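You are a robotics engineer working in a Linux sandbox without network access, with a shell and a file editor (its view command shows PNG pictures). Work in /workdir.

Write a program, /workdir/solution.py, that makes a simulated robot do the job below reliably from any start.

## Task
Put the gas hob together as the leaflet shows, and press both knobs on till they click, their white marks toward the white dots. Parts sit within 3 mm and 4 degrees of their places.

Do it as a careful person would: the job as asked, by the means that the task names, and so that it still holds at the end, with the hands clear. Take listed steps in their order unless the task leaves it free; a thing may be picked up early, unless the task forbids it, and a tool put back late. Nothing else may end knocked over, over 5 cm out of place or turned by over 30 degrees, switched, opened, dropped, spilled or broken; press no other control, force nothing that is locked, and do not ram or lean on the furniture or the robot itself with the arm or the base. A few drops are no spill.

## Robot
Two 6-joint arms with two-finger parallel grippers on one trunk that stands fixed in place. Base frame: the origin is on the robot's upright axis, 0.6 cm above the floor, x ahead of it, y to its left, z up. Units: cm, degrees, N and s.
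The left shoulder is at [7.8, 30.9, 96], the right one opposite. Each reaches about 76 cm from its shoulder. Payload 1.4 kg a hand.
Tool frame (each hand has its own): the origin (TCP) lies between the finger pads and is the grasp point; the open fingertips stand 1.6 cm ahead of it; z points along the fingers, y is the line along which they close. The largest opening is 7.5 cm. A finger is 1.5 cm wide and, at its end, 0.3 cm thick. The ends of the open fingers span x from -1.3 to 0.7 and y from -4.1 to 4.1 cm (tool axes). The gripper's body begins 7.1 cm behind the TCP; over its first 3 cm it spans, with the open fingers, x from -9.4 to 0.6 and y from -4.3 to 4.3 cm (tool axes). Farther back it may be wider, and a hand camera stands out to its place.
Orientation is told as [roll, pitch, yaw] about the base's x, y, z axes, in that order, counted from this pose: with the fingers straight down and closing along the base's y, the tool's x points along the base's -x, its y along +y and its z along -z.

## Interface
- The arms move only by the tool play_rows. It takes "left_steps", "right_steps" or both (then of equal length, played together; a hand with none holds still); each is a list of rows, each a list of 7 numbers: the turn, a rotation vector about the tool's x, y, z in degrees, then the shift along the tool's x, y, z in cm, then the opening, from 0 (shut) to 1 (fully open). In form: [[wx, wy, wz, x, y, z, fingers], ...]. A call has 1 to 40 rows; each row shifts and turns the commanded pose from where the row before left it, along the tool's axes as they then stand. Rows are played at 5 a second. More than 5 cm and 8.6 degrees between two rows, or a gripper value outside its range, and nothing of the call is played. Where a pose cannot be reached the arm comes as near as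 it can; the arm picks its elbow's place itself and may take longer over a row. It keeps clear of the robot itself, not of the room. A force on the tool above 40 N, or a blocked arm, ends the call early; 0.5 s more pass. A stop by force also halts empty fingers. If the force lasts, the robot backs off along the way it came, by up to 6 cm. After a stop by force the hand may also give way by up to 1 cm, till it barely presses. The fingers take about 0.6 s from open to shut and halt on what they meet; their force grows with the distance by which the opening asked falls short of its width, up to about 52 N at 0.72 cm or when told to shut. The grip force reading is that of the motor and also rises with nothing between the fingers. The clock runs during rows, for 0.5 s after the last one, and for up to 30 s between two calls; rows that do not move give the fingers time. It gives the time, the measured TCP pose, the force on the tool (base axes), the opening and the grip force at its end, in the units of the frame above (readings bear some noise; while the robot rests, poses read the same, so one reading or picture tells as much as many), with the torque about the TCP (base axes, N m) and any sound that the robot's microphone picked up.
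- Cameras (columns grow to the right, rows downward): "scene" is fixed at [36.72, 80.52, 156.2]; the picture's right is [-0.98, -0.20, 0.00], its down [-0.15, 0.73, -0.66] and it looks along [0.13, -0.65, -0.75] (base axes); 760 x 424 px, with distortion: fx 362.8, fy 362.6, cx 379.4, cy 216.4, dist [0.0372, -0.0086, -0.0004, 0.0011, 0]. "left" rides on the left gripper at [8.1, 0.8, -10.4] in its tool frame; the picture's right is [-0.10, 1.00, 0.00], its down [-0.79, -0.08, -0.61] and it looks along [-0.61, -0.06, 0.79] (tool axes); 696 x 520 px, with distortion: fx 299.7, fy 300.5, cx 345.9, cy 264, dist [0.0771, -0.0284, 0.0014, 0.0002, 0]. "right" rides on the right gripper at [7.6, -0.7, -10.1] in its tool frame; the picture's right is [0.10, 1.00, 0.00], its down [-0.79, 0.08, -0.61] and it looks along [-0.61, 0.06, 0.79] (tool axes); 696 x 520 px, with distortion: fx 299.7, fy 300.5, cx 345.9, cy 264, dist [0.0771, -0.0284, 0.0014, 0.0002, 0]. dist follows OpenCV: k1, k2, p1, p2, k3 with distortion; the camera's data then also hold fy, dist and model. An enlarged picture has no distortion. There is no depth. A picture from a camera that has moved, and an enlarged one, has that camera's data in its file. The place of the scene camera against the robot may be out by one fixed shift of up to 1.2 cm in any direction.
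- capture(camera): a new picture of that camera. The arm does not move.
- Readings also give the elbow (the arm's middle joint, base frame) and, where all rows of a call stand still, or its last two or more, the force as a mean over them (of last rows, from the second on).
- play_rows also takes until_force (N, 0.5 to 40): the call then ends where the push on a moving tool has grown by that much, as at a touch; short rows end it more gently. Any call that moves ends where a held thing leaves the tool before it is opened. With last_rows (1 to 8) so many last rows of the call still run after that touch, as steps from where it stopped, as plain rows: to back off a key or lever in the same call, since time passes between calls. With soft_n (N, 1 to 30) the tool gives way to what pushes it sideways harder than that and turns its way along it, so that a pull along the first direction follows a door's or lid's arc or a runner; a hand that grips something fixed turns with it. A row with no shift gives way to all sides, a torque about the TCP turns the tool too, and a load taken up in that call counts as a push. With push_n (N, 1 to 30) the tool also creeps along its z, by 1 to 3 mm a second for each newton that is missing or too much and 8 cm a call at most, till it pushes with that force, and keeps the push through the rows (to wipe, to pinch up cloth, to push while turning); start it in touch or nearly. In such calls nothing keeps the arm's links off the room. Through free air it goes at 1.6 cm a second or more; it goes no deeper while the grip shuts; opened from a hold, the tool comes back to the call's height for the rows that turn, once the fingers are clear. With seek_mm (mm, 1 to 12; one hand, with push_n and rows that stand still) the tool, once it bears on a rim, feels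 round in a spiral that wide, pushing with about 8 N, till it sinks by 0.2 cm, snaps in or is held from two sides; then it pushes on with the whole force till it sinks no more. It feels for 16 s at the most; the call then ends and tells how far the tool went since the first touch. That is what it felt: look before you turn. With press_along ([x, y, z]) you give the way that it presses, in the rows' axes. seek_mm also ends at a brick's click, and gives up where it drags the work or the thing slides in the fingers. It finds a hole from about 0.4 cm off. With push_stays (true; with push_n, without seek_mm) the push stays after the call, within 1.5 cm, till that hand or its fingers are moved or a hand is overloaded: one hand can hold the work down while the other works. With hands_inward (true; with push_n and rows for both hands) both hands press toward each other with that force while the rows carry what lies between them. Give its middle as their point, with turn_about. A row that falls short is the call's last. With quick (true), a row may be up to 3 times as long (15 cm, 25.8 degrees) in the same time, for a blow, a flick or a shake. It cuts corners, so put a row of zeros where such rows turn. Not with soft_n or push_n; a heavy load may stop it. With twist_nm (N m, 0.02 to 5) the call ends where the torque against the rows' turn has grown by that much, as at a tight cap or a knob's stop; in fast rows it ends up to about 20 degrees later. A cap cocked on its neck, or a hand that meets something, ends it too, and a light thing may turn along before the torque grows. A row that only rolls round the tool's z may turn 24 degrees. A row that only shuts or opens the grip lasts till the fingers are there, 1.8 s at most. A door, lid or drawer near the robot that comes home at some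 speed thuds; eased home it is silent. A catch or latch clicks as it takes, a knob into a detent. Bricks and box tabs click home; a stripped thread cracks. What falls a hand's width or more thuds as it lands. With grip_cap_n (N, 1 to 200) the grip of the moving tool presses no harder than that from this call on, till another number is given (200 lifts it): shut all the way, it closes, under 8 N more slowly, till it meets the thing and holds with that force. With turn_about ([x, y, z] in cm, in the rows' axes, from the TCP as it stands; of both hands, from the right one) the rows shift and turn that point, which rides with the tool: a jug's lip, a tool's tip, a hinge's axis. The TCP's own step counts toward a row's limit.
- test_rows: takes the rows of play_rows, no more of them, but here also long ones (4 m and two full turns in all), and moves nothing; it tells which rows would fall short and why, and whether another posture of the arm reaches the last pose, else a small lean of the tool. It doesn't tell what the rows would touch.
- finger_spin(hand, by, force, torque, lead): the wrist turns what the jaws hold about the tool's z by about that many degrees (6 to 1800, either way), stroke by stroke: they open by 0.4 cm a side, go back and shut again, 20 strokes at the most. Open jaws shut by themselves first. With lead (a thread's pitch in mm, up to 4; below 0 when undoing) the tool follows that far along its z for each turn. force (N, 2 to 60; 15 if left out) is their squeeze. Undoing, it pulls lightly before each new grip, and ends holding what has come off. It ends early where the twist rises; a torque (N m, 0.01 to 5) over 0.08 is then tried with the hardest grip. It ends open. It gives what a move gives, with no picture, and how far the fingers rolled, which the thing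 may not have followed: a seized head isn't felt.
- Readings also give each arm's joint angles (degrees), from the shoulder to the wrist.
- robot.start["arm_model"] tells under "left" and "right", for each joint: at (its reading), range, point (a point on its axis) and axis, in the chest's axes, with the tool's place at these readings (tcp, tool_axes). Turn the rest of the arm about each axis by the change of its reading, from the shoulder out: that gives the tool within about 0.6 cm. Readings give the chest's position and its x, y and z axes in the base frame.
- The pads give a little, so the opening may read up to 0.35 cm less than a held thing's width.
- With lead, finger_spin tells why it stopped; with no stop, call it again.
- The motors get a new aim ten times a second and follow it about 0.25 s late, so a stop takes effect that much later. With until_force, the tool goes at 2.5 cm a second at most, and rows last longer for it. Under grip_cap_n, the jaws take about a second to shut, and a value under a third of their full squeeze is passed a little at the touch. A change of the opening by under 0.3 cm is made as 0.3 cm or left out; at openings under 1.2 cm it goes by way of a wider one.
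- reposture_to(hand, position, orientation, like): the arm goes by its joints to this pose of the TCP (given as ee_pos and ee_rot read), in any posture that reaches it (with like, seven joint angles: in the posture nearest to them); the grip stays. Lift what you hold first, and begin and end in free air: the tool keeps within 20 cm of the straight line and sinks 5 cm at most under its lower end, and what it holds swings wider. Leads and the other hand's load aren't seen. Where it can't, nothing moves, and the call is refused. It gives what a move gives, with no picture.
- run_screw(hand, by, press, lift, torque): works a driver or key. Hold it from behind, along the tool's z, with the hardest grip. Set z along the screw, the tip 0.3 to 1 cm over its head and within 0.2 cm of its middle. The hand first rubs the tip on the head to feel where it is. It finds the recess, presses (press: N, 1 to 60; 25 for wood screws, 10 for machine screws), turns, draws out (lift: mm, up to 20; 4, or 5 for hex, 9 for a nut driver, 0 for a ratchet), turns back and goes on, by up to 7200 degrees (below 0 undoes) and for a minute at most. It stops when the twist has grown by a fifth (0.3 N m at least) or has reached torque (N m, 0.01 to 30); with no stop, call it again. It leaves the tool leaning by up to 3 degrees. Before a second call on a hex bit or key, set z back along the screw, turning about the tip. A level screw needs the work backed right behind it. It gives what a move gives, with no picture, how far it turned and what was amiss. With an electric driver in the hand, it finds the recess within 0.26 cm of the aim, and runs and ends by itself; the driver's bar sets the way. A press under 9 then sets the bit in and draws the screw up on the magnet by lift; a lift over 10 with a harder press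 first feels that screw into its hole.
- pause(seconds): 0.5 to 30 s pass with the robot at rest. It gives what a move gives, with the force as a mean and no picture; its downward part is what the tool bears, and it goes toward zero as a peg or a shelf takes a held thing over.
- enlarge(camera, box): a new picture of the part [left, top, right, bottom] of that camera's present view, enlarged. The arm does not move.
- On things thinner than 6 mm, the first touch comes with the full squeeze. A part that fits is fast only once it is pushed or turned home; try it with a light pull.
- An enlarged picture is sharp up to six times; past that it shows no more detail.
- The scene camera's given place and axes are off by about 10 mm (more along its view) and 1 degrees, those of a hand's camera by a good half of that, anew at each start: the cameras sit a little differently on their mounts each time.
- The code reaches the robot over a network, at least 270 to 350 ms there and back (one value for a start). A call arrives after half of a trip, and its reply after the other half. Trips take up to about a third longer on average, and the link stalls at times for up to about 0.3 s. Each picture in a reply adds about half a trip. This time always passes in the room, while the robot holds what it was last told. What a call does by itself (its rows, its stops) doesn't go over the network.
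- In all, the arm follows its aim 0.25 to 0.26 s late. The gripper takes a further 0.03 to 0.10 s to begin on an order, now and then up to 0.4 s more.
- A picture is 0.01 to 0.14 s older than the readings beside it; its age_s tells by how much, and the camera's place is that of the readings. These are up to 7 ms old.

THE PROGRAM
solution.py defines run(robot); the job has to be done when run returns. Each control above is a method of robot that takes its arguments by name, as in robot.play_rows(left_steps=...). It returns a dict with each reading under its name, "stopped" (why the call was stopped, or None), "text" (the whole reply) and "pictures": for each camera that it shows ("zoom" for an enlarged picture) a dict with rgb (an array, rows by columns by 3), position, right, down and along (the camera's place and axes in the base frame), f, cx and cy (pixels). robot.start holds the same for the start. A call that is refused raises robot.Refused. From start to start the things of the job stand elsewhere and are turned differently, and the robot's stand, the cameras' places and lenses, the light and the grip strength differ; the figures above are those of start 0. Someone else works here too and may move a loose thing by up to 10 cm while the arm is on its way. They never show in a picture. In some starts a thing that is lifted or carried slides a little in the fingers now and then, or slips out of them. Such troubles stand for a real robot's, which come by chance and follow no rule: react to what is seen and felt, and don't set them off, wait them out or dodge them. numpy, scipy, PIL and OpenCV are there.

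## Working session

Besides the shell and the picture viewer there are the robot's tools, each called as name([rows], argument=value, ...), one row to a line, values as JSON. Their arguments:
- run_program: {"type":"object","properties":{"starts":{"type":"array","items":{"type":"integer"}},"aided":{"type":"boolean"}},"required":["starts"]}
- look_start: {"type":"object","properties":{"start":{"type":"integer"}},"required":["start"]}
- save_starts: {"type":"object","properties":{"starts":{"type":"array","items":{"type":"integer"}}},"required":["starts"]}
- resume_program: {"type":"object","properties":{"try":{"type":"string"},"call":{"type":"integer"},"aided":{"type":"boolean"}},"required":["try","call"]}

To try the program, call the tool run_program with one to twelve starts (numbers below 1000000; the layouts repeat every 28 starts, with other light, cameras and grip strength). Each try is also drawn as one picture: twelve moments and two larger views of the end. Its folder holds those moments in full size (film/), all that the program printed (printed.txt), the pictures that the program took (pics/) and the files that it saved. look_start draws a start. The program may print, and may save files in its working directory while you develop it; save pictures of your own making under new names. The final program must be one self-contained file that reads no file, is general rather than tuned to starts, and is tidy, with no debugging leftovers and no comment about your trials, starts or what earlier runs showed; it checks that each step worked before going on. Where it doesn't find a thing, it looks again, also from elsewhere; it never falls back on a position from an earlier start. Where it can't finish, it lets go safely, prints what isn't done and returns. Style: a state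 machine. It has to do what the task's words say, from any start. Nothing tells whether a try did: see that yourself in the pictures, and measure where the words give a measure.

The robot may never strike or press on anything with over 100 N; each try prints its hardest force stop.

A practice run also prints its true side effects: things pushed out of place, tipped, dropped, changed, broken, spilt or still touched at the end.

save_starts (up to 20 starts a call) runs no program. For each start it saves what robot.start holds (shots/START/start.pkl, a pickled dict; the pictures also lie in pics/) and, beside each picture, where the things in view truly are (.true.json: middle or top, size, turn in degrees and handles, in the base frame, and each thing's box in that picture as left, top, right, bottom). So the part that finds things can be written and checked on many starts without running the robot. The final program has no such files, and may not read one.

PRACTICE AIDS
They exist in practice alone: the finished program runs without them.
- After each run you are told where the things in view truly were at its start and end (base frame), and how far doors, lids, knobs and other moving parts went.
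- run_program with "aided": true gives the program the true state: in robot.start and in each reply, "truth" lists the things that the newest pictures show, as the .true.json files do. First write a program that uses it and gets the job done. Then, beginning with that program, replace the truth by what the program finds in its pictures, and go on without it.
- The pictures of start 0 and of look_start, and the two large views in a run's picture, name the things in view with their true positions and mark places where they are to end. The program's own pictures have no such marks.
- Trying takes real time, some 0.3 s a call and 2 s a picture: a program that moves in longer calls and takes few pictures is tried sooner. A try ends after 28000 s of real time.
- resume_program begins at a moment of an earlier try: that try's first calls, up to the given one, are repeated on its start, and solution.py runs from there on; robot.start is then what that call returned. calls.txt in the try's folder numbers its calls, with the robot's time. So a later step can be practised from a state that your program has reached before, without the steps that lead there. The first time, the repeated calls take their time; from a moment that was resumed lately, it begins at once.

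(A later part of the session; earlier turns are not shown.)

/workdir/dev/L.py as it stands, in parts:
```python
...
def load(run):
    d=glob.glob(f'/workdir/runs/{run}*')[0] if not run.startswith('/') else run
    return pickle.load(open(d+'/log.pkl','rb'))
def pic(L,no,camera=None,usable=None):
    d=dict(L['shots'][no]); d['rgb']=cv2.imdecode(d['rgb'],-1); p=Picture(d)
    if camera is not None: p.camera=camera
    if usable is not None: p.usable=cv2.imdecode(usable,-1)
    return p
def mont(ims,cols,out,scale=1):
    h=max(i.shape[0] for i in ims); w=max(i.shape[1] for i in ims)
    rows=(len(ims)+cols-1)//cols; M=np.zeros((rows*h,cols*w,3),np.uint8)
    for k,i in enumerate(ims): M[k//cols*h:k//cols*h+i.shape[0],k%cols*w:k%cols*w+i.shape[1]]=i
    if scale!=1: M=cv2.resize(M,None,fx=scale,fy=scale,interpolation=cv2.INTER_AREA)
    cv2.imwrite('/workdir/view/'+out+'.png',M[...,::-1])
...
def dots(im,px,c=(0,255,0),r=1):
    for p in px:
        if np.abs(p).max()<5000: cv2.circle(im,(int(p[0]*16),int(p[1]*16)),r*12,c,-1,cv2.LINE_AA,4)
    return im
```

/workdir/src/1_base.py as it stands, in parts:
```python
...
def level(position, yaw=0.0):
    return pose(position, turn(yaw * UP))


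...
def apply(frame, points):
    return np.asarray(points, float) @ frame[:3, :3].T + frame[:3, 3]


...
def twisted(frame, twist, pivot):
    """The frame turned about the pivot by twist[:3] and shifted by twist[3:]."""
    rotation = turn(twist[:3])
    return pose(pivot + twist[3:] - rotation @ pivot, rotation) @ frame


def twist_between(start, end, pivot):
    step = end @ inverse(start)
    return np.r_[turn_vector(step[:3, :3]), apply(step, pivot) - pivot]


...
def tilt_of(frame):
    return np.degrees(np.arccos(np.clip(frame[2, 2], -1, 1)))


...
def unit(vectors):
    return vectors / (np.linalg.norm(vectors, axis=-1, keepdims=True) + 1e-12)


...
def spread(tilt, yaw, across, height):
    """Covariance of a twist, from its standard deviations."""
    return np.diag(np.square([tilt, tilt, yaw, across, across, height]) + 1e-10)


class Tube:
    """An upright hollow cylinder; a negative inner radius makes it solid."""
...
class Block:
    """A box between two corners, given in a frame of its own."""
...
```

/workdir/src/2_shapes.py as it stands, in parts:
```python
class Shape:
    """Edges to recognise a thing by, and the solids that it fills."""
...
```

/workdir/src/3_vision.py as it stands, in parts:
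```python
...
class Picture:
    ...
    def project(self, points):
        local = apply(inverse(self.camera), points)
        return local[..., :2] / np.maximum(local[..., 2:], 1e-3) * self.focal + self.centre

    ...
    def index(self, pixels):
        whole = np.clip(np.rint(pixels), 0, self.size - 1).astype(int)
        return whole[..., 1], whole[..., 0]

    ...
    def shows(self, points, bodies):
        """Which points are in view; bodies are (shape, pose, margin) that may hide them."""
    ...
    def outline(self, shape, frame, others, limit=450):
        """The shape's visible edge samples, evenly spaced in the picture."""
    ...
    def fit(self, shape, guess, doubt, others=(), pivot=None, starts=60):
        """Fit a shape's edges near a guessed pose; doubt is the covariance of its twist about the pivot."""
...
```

View /workdir/view/a.png

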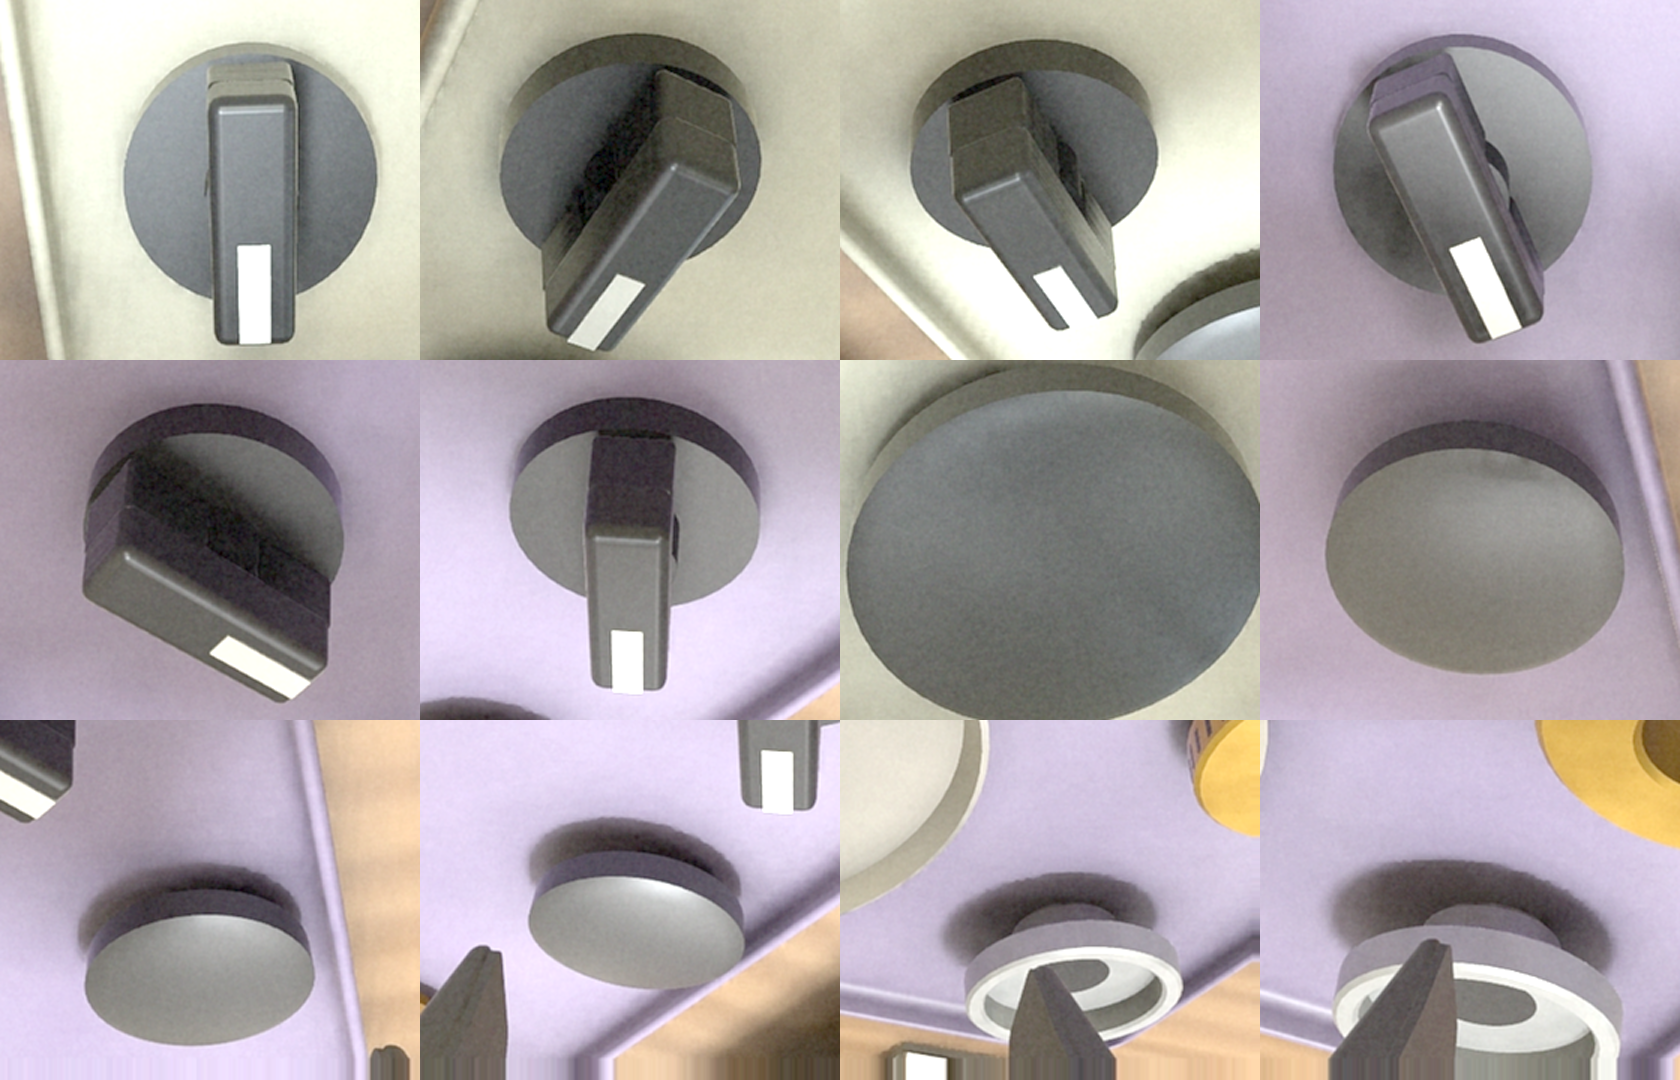

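```bash
cd /workdir/dev && cat > B.py <<'EOF'
from L import *
from scipy.optimize import least_squares
def corr(p,shape,frame,others=()):
    pts=apply(frame,shape.edges[:,:3])
    ok=p.shows(pts,[(shape,frame,-0.04)]+[(t.shape,t.pose,0.1) for t in others])
    a=p.project(pts); b=p.project(apply(frame,shape.edges[:,:3]+shape.edges[:,3:]))
    al=unit(b-a); n=al[:,::-1]*[-1,1]
    d=np.rint(np.arctan2(n[:,1],n[:,0])*12/np.pi).astype(int)%12
    f=p.nearest[(d,)+p.index(a)]
    ok&=np.abs(((p.edges[f]-a)*al).sum(1))<3
    return ok,p.edges[f],n,p.weights[f]*np.minimum(np.linalg.norm(b-a,axis=1)/3,1)
def C(r,z,n=160,mid=(0,0)):
    a=np.arange(n)*2*np.pi/n; s=2*np.pi*r/n
    return np.c_[mid[0]+r*np.cos(a),mid[1]+r*np.sin(a),np.full(n,z),-s*np.sin(a),s*np.cos(a),np.zeros(n)]
def Ln(c,closed=False,n=20):
    c=np.array(c,float); o=[]
    for s,e in zip(c,np.roll(c,-1,0) if closed else c[1:]):
        st=(e-s)/n; o.append(np.c_[s+np.outer(np.arange(n)+.5,st),np.tile(st,(n,1))])
    return np.vstack(o)
def bundle(model,par,free,views,ws=(6,4,3,2,1.5,1.2,1.2),prior=0.3,tilt=0.3):
    """views: list of [pic, frame(, others)]"""
    par=dict(par); p0=np.array([par[k] for k in free]); F0=[v[1].copy() for v in views]; x=np.r_[p0,np.zeros(6*len(views))]
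    sd=np.r_[np.full(len(free),prior),np.tile([tilt,tilt,3,.3,.3,.15],len(views))]; x0=x.copy()
    def un(x):
        q=dict(par); q.update(zip(free,x)); return q,[twisted(F,t,F[:3,3]) for F,t in zip(F0,x[len(free):].reshape(-1,6))]
    for w in ws:
        q,F=un(x); sh=model(q); cs=[corr(v[0],sh,f,*v[2:]) for v,f in zip(views,F)]
        def raw(x):
            q,F=un(x); E=model(q).edges[:,:3]
            return np.concatenate([((v[0].project(apply(f,E[c[0]]))-c[1][c[0]])*c[2][c[0]]).sum(1) for v,f,c in zip(views,F,cs)])
        W=np.concatenate([c[3][c[0]] for c in cs])
        for it in range(2):
            ww=np.sqrt(W*0.3)/(1+(raw(x)/w)**2)/w
            r=least_squares(lambda x:np.r_[raw(x)*ww,(x-x0)/sd],x,max_nfev=3); x=r.x
    q,F=un(x); s=np.sqrt(np.diag(np.linalg.inv(r.jac.T@r.jac)))
    print('  '.join(f'{k}={q[k]:.2f}±{e:.2f}' for k,e in zip(free,s)))
    for v,f in zip(views,F): v[1]=f
    return q
def show(p,shape,frame,others=(),gamma=0.7):
    im=(255*(p.rgb/255)**gamma).astype(np.uint8); e=p.outline(shape,frame,others,400)
    return dots(im,p.project(apply(frame,e[:,:3])),(255,0,0),1)
EOF
cat > g3.py <<'EOF'
from B import *
L=load('010'); V=L['extra']['views']
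def base(p): return Shape([C(p['R'],p['zb']),C(p['R'],2.5-p['c']),C(p['R']-p['c'],2.5),C(p['ri']+p['ci'],2.5),C(p['ri'],2.5-p['ci']),C(p['ri'],p['zf']),C(p['rd'],p['zd'])],[Tube(p['ri'],p['R'],p['zb'],2.5-p['ci']),Tube(p['ri']+p['ci'],p['R']-p['c'],p['zb'],2.5),Tube(-1,p['R'],p['zb'],p['zf'])])
def ring(p): return Shape([C(p['R'],p['zb']),C(p['R'],1.7-p['c']),C(p['R']-p['c'],1.7),C(p['ri']+p['ci'],1.7),C(p['ri'],1.7-p['ci']),C(p['ri'],p['z0'])],[Tube(p['ri'],p['R'],p['zb'],1.7-p['ci']),Tube(p['ri']+p['ci'],p['R']-p['c'],p['zb'],1.7)])
def cap(p): return Shape([C(p['R'],p['zb']),C(p['R'],p['zt'])],[Tube(-1,p['R'],p['zb'],p['zt'])])
def plate(p): return Shape([C(p['R'],p['z1']),C(p['r2'],p['z2']),C(p['r3'],p['z3']),C(p['ro'],p['zf']),C(p['ro'],1.2),C(p['rh'],1.2),C(p['rh'],p['z0'])],[Tube(p['rh'],p['ro'],0,1.2),Tube(p['rh'],p['r3'],0,min(p['zf'],p['z3'])),Tube(p['r2']-.1,p['r2']+.05,.3,p['z2']-.1)])
def knob(p):
    w=p['w'];c=p['c']
    E=[C(1.8,p['z0']),C(1.8,p['zs']),Ln([(p['m0'],-p['mw'],2.4),(p['m1'],-p['mw'],2.4),(p['m1'],p['mw'],2.4),(p['m0'],p['mw'],2.4)],True),Ln([(p['x0'],-w,2.4-c),(p['x1'],-w,2.4-c),(p['x1'],w,2.4-c),(p['x0'],w,2.4-c)],True)]
    wb=p['wb']
    E+=[Ln([(p['xb'],-wb,p['zs']),(p['x1'],-wb,p['zs']),(p['x1'],wb,p['zs']),(p['xb'],wb,p['zs'])],True)]
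    E+=[Ln([(x,y,p['zs']),(x,y,2.3)]) for x in (p['x0'],p['x1']) for y in (w,-w)]
    return Shape(E,[Tube(-1,1.8,0,p['zs']),Block((p['x0'],-w,p['zs']),(p['x1'],w,2.4-c))])
def support(p):
    E=[C(r,z,300) for r in (p['ri'],8.3) for z in (p['z0'],p['h'])]; S=[Tube(p['ri'],8.3,0,p['h'])]
    for k in range(4):
        F=level([0,0,0],45+90*k)
        for y in (p['w'],-p['w']):
            E.append(Ln(apply(F,[(p['po'],y,p['h']),(p['po'],y,6),(p['a'],y,6),(p['a'],y,p['za']),(p['pi'],y,p['za']),(p['pi'],y,p['h'])]),n=30))
        for x,z in ((p['po'],6),(p['a'],6),(p['a'],p['za'])): E.append(Ln(apply(F,[(x,-p['w'],z),(x,p['w'],z)]),n=4))
        S+=[Block((p['pi'],-p['w'],0),(p['po'],p['w'],6),F),Block((p['a'],-p['w'],p['za']),(p['po'],p['w'],6),F)]
    return Shape(E,S)
jobs={'bl':(base,dict(R=3.7,zb=1.5,c=.1,ri=3.2,ci=.15,zf=1.7,rd=1.1,zd=1.7),[3,4,5]),
'bs':(base,dict(R=2.9,zb=1.5,c=.1,ri=2.4,ci=.15,zf=1.7,rd=1.1,zd=1.7),[23,24,25]),
'rl':(ring,dict(R=3.6,zb=.7,c=.12,ri=2.05,ci=.15,z0=0),[6,7,8]),
'rs':(ring,dict(R=2.8,zb=.7,c=.12,ri=1.25,ci=.15,z0=0),[26,27,28]),
'cl':(cap,dict(R=2.95,zb=.6,zt=1.2),[9,10,11]),
'cs':(cap,dict(R=2.15,zb=.6,zt=1.2),[29,30,31]),
'p':(plate,dict(R=7.4,z1=.75,r2=7.25,z2=.9,r3=6.85,z3=.3,ro=2.8,zf=.2,rh=2.6,z0=0.1),[0,1,2,20,21,22]),
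'k':(knob,dict(z0=0,zs=.5,w=.5,wb=.5,c=.04,m0=.9,m1=2,mw=.2,x0=-1.6,xb=-1.6,x1=2),[15,16,17,35,36,37]),
's':(support,dict(ri=7.6,z0=0,h=.8,w=.25,po=8.25,pi=7.6,a=2.6,za=5.3),[12,13,14,32,33,34])}
if __name__=='__main__':
  ims=[]
  for j in sys.argv[1:]:
    m,par,ids=jobs[j]; views=[]
    for i in ids:
        n,sg,no,cam,c,yaw,us=V[i]; p=pic(L,no,cam,us); g=level(c,yaw+90)
        f=p.fit(m(par),g,spread(.01,3 if j in 'ks' else 0,.5,.05),starts=100); views.append([p,f.pose]); print(j,i,round(f.score,2),twist_between(g,f.pose,c))
    par=bundle(m,par,[k for k in par if k!='R'],views)
    for (p,f),i in zip(views,ids): print('    ',f[:3,3]-V[i][4],round(tilt_of(f),2))
    ims+=[show(p,m(par),f) for p,f in views[-3:]]
  mont(ims,3,'a',0.8)
EOF
python3 g3.py bl bs rl rs cl cs; python3 g3.py p k s
```

```text
bl 3 0.49 [-0.    0.    0.   -0.41  0.36 -0.08]
bl 4 0.46 [ 0.   -0.    0.   -0.13  0.45  0.04]
bl 5 0.39 [ 0.   -0.   -0.   -0.18  0.29  0.02]
zb=1.59±0.01  c=0.10±0.00  ri=3.19±0.00  ci=0.10±0.00  zf=1.60±0.01  rd=1.10±0.30  zd=1.70±0.30
     [-0.33  0.37 -0.18] 0.35
     [-0.17  0.43  0.06] 0.53
     [-0.16  0.31  0.01] 0.44
bs 23 0.51 [-0.    0.   -0.    0.42  0.06  0.02]
bs 24 0.47 [-0.   -0.   -0.    0.28  0.04  0.08]
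bs 25 0.47 [-0.   -0.   -0.    0.3  -0.03  0.05]
zb=1.59±0.01  c=0.10±0.00  ri=2.39±0.00  ci=0.10±0.00  zf=1.60±0.01  rd=1.10±0.30  zd=1.70±0.30
     [0.35 0.05 0.1 ] 0.32
     [0.31 0.02 0.07] 0.48
     [ 0.31 -0.04  0.04] 0.35
rl 6 0.43 [ 0.   -0.   -0.   -0.06  0.11  0.08]
rl 7 0.4 [ 0.   -0.   -0.   -0.16  0.27  0.05]
rl 8 0.51 [-0.   -0.    0.   -0.46  0.26  0.22]
zb=0.41±0.01  c=0.00±0.00  ri=2.11±0.00  ci=0.12±0.00  z0=0.00±0.01
     [-0.06  0.12 -0.06] 0.39
     [-0.15  0.28 -0.07] 0.33
     [-0.11  0.1  -0.13] 0.41
rs 26 0.46 [-0.   -0.   -0.    0.25 -0.1  -0.01]
rs 27 0.4 [-0.    0.    0.    0.37 -0.19  0.02]
rs 28 0.39 [ 0.    0.   -0.    0.3  -0.12  0.04]
zb=0.71±0.02  c=0.00±0.00  ri=1.30±0.00  ci=0.12±0.00  z0=0.01±0.01
     [ 0.26 -0.11 -0.17] 0.19
     [ 0.35 -0.19 -0.08] 0.11
     [ 0.39 -0.06 -0.13] 0.28
cl 9 0.78 [ 0.    0.    0.   -0.28  0.11 -0.02]
cl 10 0.67 [ 0.   -0.   -0.   -0.27  0.21  0.04]
cl 11 0.66 [ 0.    0.   -0.   -0.2   0.11 -0.04]
zb=0.67±0.08  zt=1.19±0.08
     [-0.27  0.11 -0.01] 0.1
     [-0.26  0.22  0.03] 0.25
     [-0.2   0.11 -0.02] 0.27
cs 29 0.64 [-0.    0.    0.    0.15 -0.14  0.01]
cs 30 0.7 [-0.   -0.    0.    0.27 -0.18  0.02]
cs 31 0.61 [-0.   -0.    0.    0.26 -0.16  0.  ]
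zb=0.66±0.08  zt=1.19±0.08
     [ 0.16 -0.14 -0.01] 0.06
     [ 0.27 -0.18  0.03] 0.13
     [ 0.25 -0.17  0.02] 0.05
p 0 0.47 [ 0.   -0.    0.   -0.33  0.39  0.04]
p 1 0.45 [ 0.   -0.   -0.   -0.3   0.5   0.07]
p 2 0.44 [ 0.   -0.    0.   -0.48  0.48  0.05]
p 20 0.61 [-0.    0.   -0.    0.43 -0.23  0.04]
p 21 0.5 [-0.    0.   -0.    0.47 -0.11  0.07]
p 22 0.42 [-0.   -0.    0.    0.22 -0.33  0.06]
z1=0.89±0.01  r2=7.25±0.00  z2=0.97±0.01  r3=6.90±0.00  z3=0.20±0.01  ro=2.80±0.00  zf=0.08±0.01  rh=2.52±0.00  z0=0.12±0.01
     [-0.34  0.4   0.02] 0.58
     [-0.32  0.49  0.13] 0.63
     [-0.35  0.43  0.03] 0.68
     [ 0.42 -0.23  0.05] 0.36
     [ 0.45 -0.09  0.1 ] 0.48
     [ 0.39 -0.29  0.03] 0.5
k 15 0.41 [-0.    0.   -0.2  -0.26  0.04  0.02]
k 16 0.4 [-0.    0.    2.02 -0.29  0.13  0.02]
k 17 0.37 [ 0.    0.    0.52 -0.4   0.16  0.02]
k 35 0.38 [ 0.   -0.   -1.25 -0.13 -0.24  0.  ]
k 36 0.38 [-0.   -0.    0.07  0.1  -0.25  0.02]
k 37 0.4 [-0.   -0.   -0.04  0.05 -0.3  -0.02]
z0=0.00±0.02  zs=0.59±0.02  w=0.53±0.00  wb=0.52±0.01  c=0.08±0.02  m0=0.84±0.04  m1=1.94±0.03  mw=0.23±0.01  x0=-1.62±0.01  xb=-1.65±0.01  x1=1.79±0.01
     [-0.27  0.06  0.12] 0.13
     [-0.4   0.05  0.18] 0.13
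     [-0.58  0.3   0.22] 0.11
     [-0.22 -0.23  0.24] 0.17
     [-0.01 -0.18  0.17] 0.09
     [-0.16 -0.45  0.24] 0.1
s 12 0.6 [ 0.   -0.   -0.62 -0.46  0.35 -0.06]
s 13 0.58 [ 0.   -0.   -0.33 -0.39  0.32  0.01]
s 14 0.52 [ 0.    0.   -0.95 -0.48  0.41 -0.06]
s 32 0.59 [-0.    0.    0.28  0.23 -0.4  -0.06]
s 33 0.61 [-0.    0.   -0.06  0.34 -0.38  0.01]
s 34 0.57 [-0.    0.    0.41  0.33 -0.45 -0.06]
ri=7.57±0.00  z0=0.08±0.01  h=0.84±0.01  w=0.27±0.00  po=8.28±0.01  pi=7.65±0.01  a=3.03±0.01  za=5.18±0.01
     [-0.46  0.34 -0.07] 0.68
     [-0.38  0.35 -0.02] 0.72
     [-0.51  0.43 -0.12] 0.83
     [ 0.24 -0.4  -0.07] 0.57
     [ 0.35 -0.41 -0.06] 0.49
     [ 0.28 -0.47 -0.07] 0.53
```

View /workdir/view/a.png

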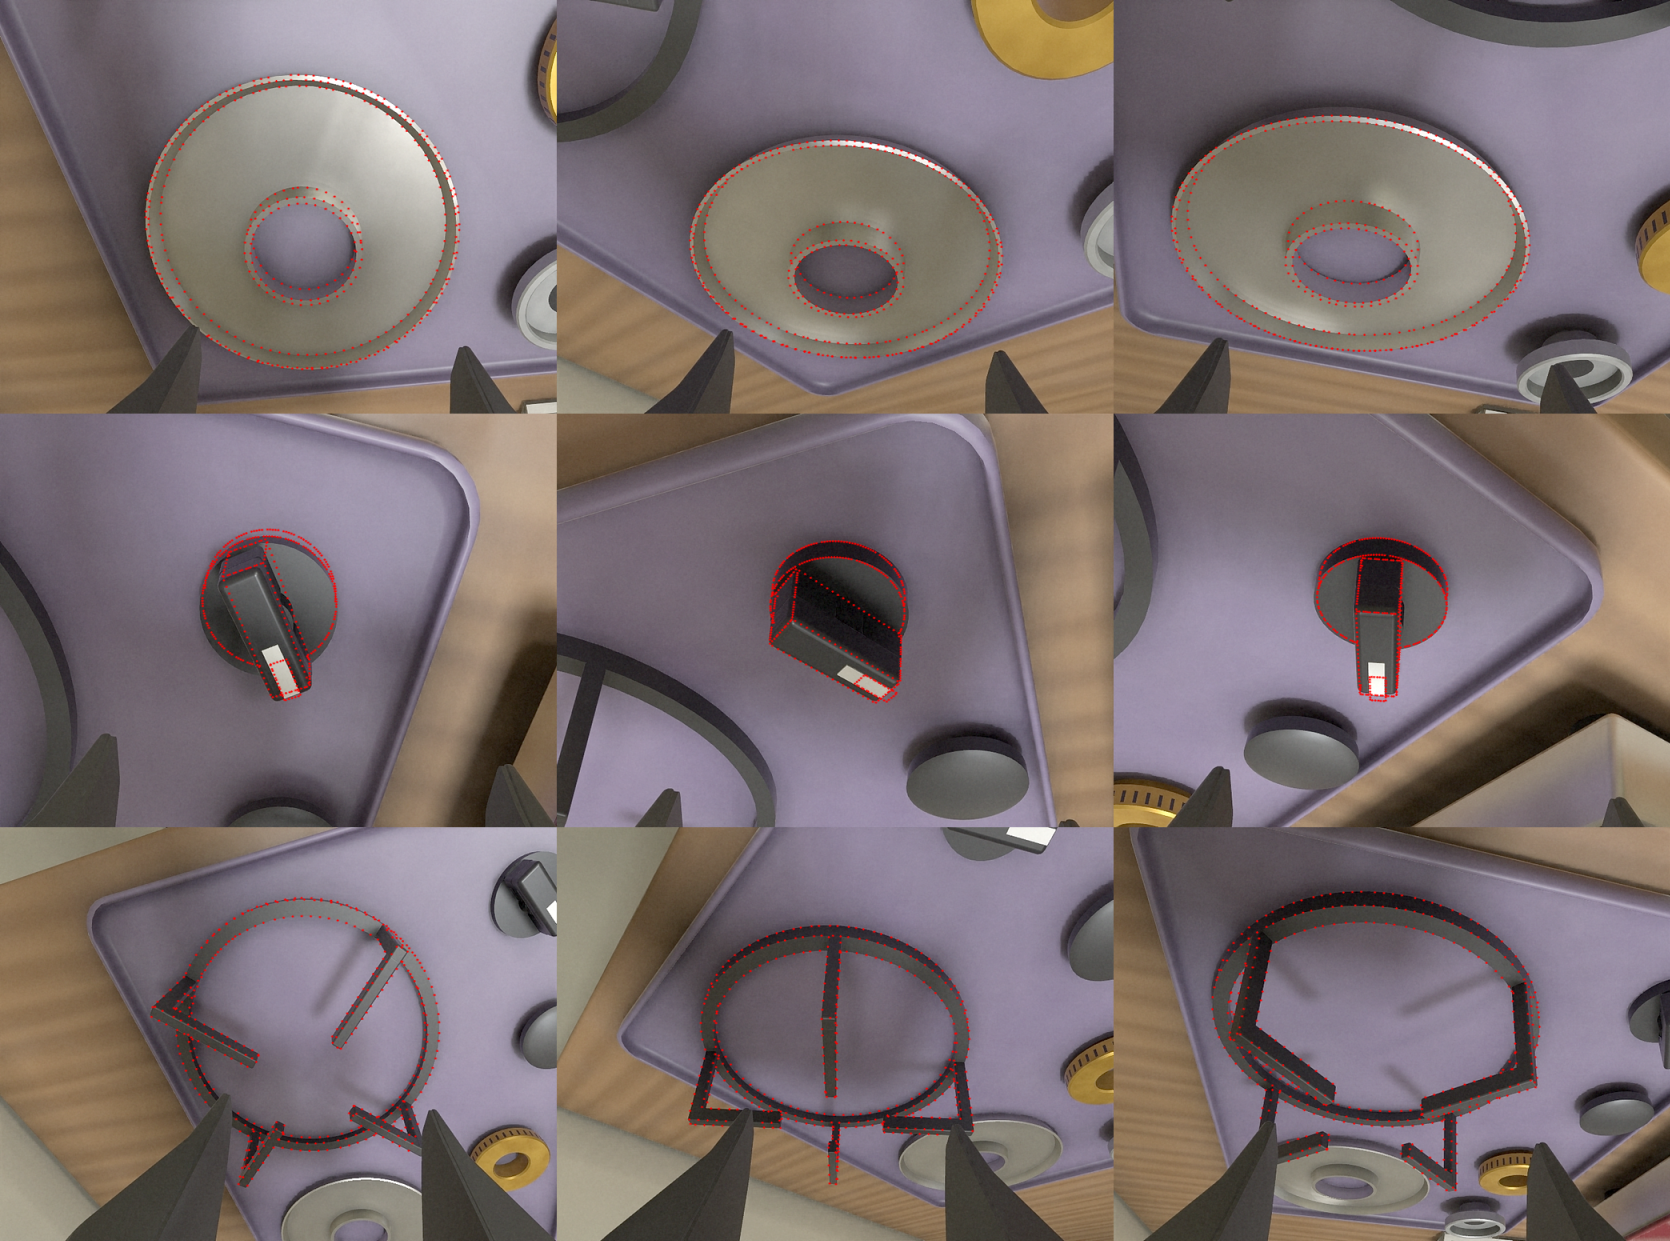

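```bash
cd /workdir/dev && sed -i "s/'k':(knob,dict(.*),\[15/'k':(knob,dict(z0=0,zs=.6,w=.53,wb=.52,c=.08,m0=.55,m1=1.8,mw=.21,x0=-1.62,xb=-1.65,x1=1.8),[15/; s/R=3.6,zb=.7,c=.12,ri=2.05,ci=.15,z0=0/R=3.6,zb=.3,c=.12,ri=2.1,ci=.12,z0=0.0/; s/R=2.8,zb=.7,c=.12,ri=1.25,ci=.15/R=2.8,zb=.3,c=.12,ri=1.3,ci=.12/; s/zf=1.7,rd=1.1,zd=1.7/zf=1.6,rd=1.1,zd=1.63/; s/ri=\(3.2\|2.4\),ci=.15/ri=\1,ci=.1/" g3.py && sed -i "s/mont(ims,3,'a',0.8)/mont([cv2.resize(i[90:440,150:560],None,fx=1.35,fy=1.35,interpolation=cv2.INTER_CUBIC) for i in ims],3,'a',1)/" g3.py && sed -i 's/others,400)/others,220)/' B.py && python3 g3.py bl rl rs k
```

```text
bl 3 0.66 [ 0.    0.   -0.   -0.38  0.35 -0.13]
bl 4 0.6 [ 0.   -0.   -0.   -0.19  0.42  0.07]
bl 5 0.59 [ 0.   -0.    0.   -0.17  0.3   0.01]
zb=1.59±0.01  c=0.10±0.00  ri=3.19±0.00  ci=0.10±0.00  zf=1.60±0.30  rd=1.10±0.30  zd=1.63±0.30
     [-0.33  0.37 -0.18] 0.34
     [-0.17  0.43  0.06] 0.53
     [-0.16  0.3   0.01] 0.43
rl 6 0.5 [ 0.   -0.    0.   -0.09  0.11  0.02]
rl 7 0.4 [ 0.   -0.    0.   -0.17  0.26  0.06]
rl 8 0.45 [-0.   -0.   -0.   -0.47  0.22  0.16]
zb=0.22±0.02  c=0.00±0.00  ri=2.11±0.00  ci=0.12±0.00  z0=0.00±0.01
     [-0.06  0.12 -0.06] 0.37
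     [-0.14  0.29 -0.08] 0.36
     [-0.11  0.1  -0.13] 0.41
rs 26 0.45 [-0.    0.    0.    0.19 -0.11 -0.02]
rs 27 0.44 [-0.    0.   -0.    0.37 -0.19  0.02]
rs 28 0.43 [-0.    0.    0.    0.43 -0.04 -0.04]
zb=0.43±0.01  c=0.00±0.00  ri=1.30±0.00  ci=0.12±0.00  z0=0.01±0.01
     [ 0.25 -0.11 -0.16] 0.17
     [ 0.35 -0.19 -0.08] 0.12
     [ 0.39 -0.06 -0.13] 0.28
k 15 0.45 [ 0.    0.   -0.58 -0.34  0.19  0.03]
k 16 0.5 [-0.   -0.   -0.67 -0.31  0.16  0.03]
k 17 0.5 [ 0.    0.    0.12 -0.44  0.21  0.04]
k 35 0.43 [-0.    0.   -1.27  0.   -0.23  0.02]
k 36 0.48 [ 0.   -0.   -0.24  0.07 -0.23  0.06]
k 37 0.48 [ 0.    0.    0.09  0.02 -0.35  0.01]
z0=0.07±0.02  zs=0.65±0.02  w=0.55±0.00  wb=0.52±0.01  c=0.07±0.02  m0=0.25±0.01  m1=1.70±0.02  mw=0.22±0.00  x0=-1.63±0.01  xb=-1.66±0.01  x1=1.73±0.01
     [-0.47  0.14  0.41] 0.15
     [-0.56 -0.03  0.37] 0.11
     [-0.76  0.39  0.38] 0.04
     [-0.14 -0.22  0.43] 0.11
     [-0.2  -0.07  0.37] 0.16
     [-0.41 -0.63  0.5 ] 0.13
```

View /workdir/view/a.png

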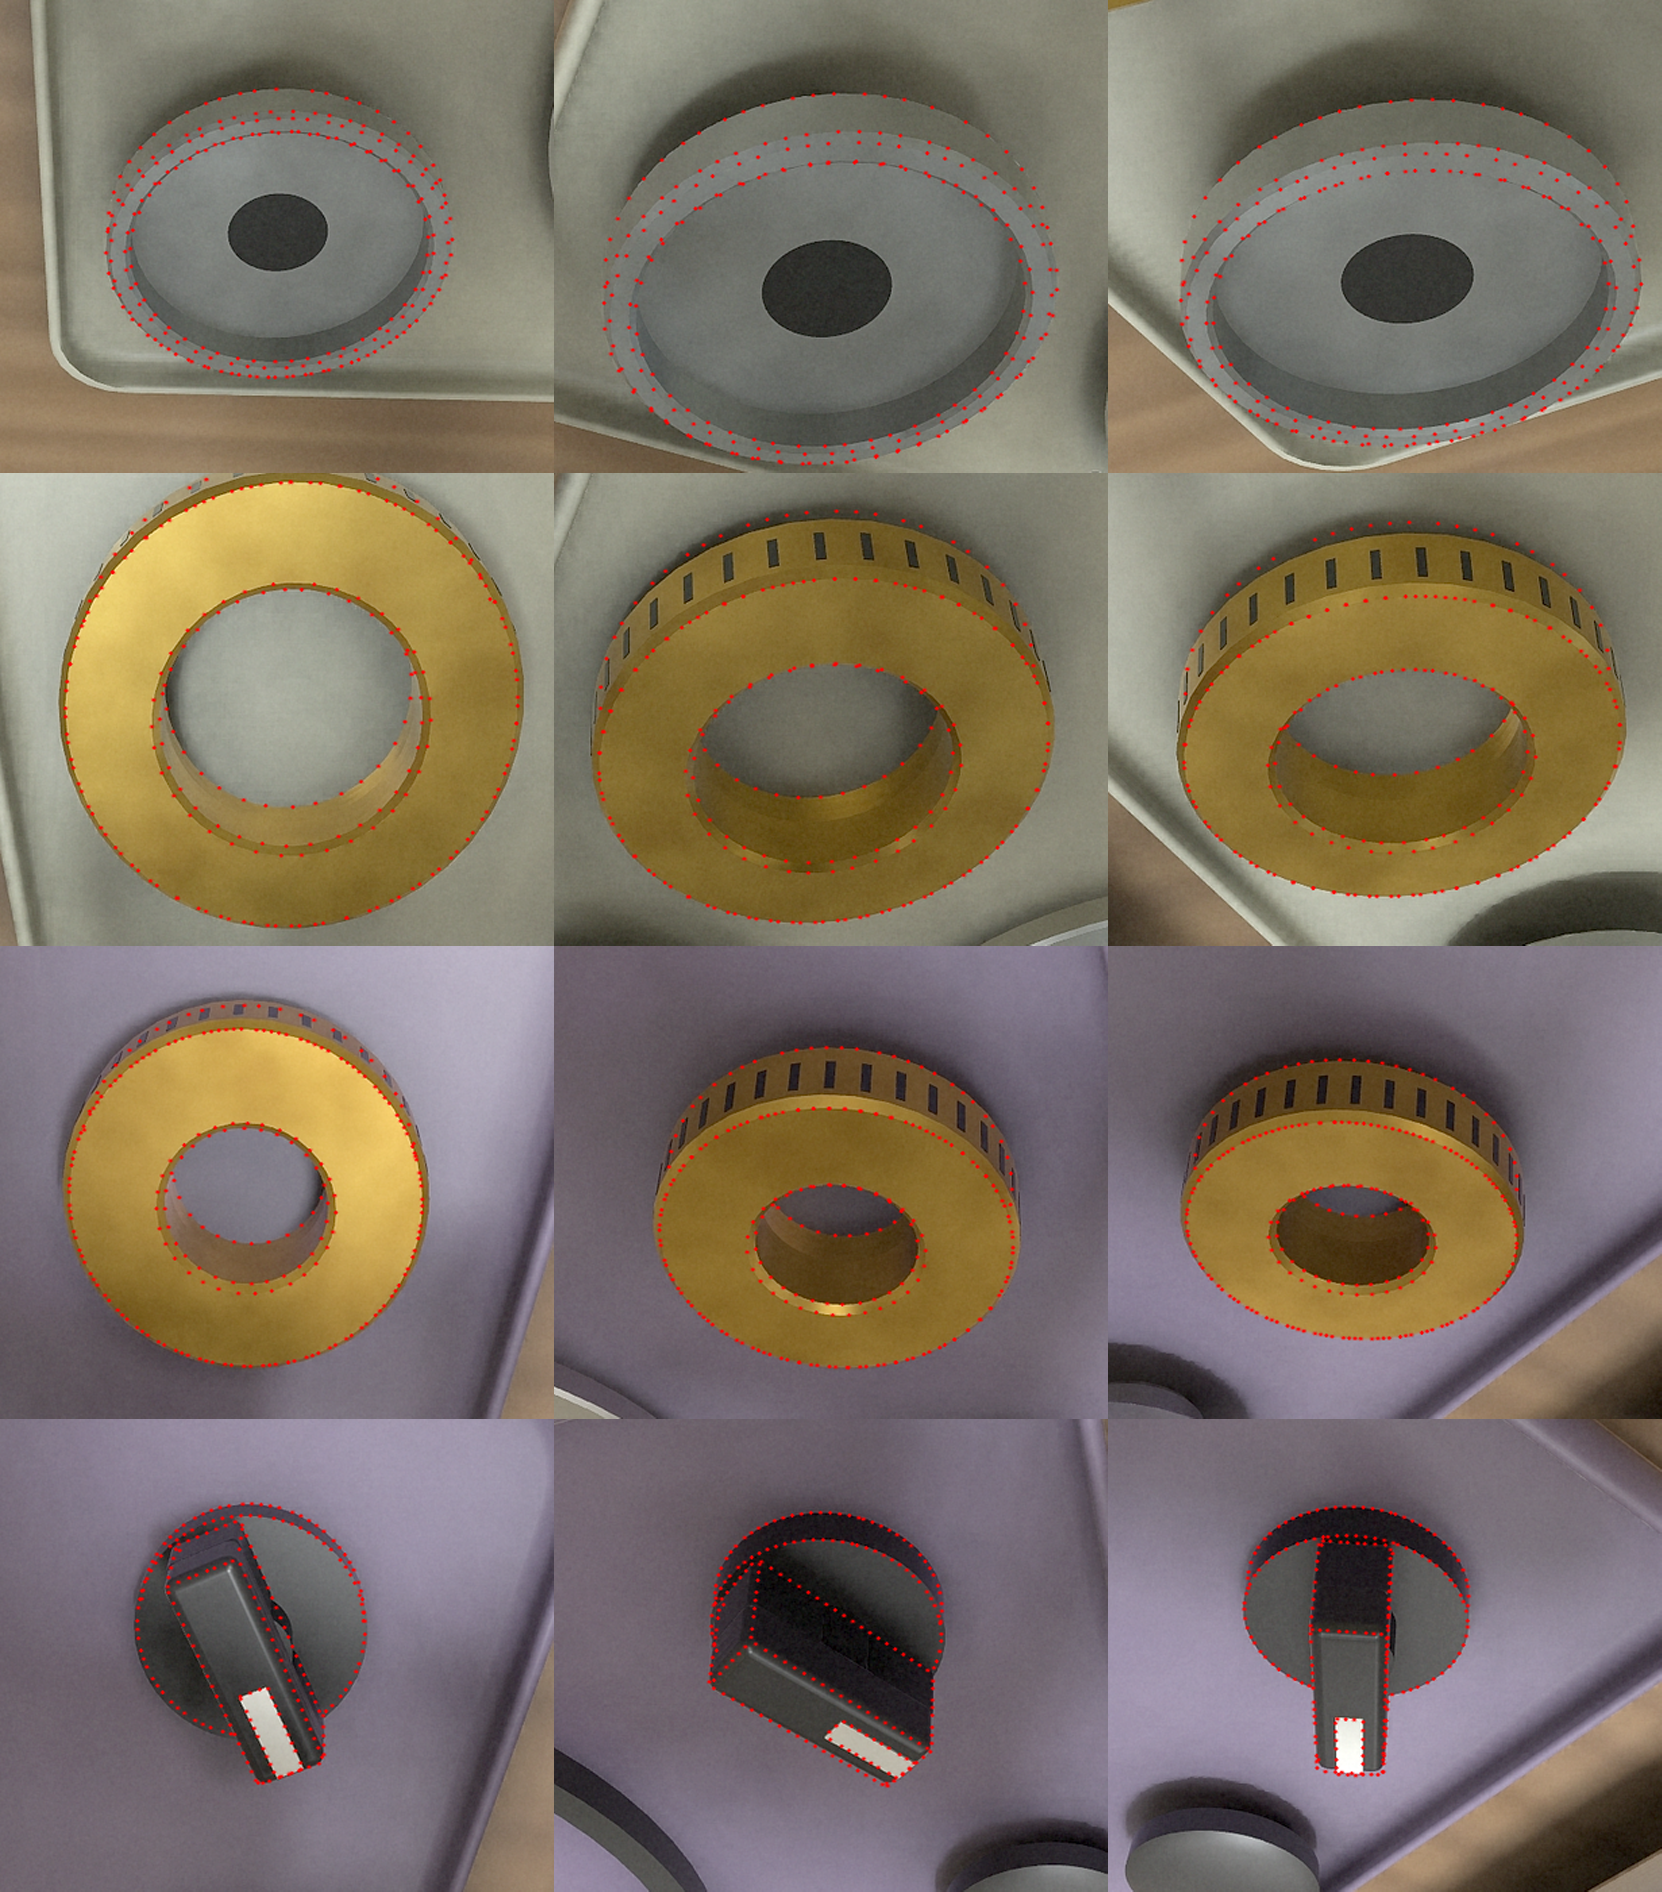

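```bash
cd /workdir/dev && sed -i "s/'k':(knob,dict(.*),\[15/'k':(knob,dict(z0=0,zs=.6,w=.57,wb=.55,c=.08,m0=.3,m1=1.8,mw=.22,x0=-1.72,xb=-1.72,x1=1.75),[15/; s/C(1.8,/C(1.9,/g; s/Tube(-1,1.8/Tube(-1,1.9/; s/R=3.6,zb=.3/R=3.7,zb=.5/; s/R=2.8,zb=.3/R=2.9,zb=.5/; s/Tube(-1,p\['R'\],p\['zb'\],p\['zf'\])/Tube(-1,p['ri'],1.3,p['zf'])/" g3.py && python3 g3.py bl bs rl rs k
```

```text
bl 3 0.66 [ 0.    0.   -0.   -0.38  0.35 -0.13]
bl 4 0.6 [ 0.   -0.   -0.   -0.19  0.42  0.07]
bl 5 0.59 [ 0.   -0.    0.   -0.17  0.3   0.01]
zb=1.59±0.01  c=0.10±0.00  ri=3.19±0.00  ci=0.10±0.00  zf=1.59±0.01  rd=1.10±0.00  zd=1.62±0.01
     [-0.33  0.37 -0.18] 0.36
     [-0.17  0.43  0.06] 0.53
     [-0.16  0.31  0.01] 0.44
bs 23 0.7 [-0.   -0.   -0.    0.36  0.06  0.07]
bs 24 0.69 [-0.   -0.   -0.    0.26  0.05  0.1 ]
bs 25 0.7 [-0.   -0.   -0.    0.31 -0.03  0.03]
zb=1.59±0.01  c=0.10±0.00  ri=2.39±0.00  ci=0.10±0.00  zf=1.60±0.01  rd=1.10±0.00  zd=1.62±0.01
     [0.35 0.05 0.1 ] 0.32
     [0.31 0.02 0.07] 0.48
     [ 0.31 -0.04  0.04] 0.35
rl 6 0.83 [ 0.   -0.   -0.   -0.1   0.11  0.04]
rl 7 0.66 [ 0.   -0.    0.   -0.23  0.22  0.03]
rl 8 0.71 [ 0.   -0.   -0.   -0.18  0.12 -0.07]
zb=0.59±0.01  c=0.12±0.00  ri=2.10±0.00  ci=0.12±0.00  z0=0.01±0.01
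     [-0.09  0.12  0.03] 0.37
     [-0.19  0.26 -0.03] 0.47
     [-0.16  0.12 -0.08] 0.38
rs 26 0.82 [-0.   -0.   -0.    0.21 -0.1  -0.07]
rs 27 0.71 [-0.   -0.   -0.    0.27 -0.14  0.01]
rs 28 0.77 [-0.   -0.   -0.    0.3  -0.1  -0.05]
zb=0.60±0.01  c=0.12±0.00  ri=1.30±0.00  ci=0.12±0.00  z0=0.01±0.01
     [ 0.21 -0.11 -0.07] 0.13
     [ 0.3  -0.16 -0.02] 0.26
     [ 0.3  -0.1  -0.05] 0.21
k 15 0.66 [ 0.    0.   -1.05 -0.23  0.13 -0.07]
k 16 0.67 [ 0.   -0.    0.43 -0.15  0.19 -0.06]
k 17 0.65 [ 0.    0.   -0.87 -0.23  0.14 -0.09]
k 35 0.68 [-0.    0.    0.68  0.13 -0.21 -0.05]
k 36 0.63 [-0.   -0.   -0.63  0.24 -0.25 -0.04]
k 37 0.74 [-0.    0.   -0.14  0.19 -0.3  -0.07]
z0=-0.03±0.01  zs=0.56±0.01  w=0.58±0.00  wb=0.58±0.01  c=0.13±0.01  m0=0.20±0.01  m1=1.69±0.01  mw=0.23±0.00  x0=-1.70±0.01  xb=-1.76±0.01  x1=1.75±0.01
     [-0.21  0.14 -0.09] 0.18
     [-0.11  0.22 -0.08] 0.23
     [-0.16  0.12 -0.13] 0.15
     [ 0.14 -0.21 -0.06] 0.17
     [ 0.29 -0.27 -0.07] 0.1
     [ 0.22 -0.29 -0.06] 0.22
```

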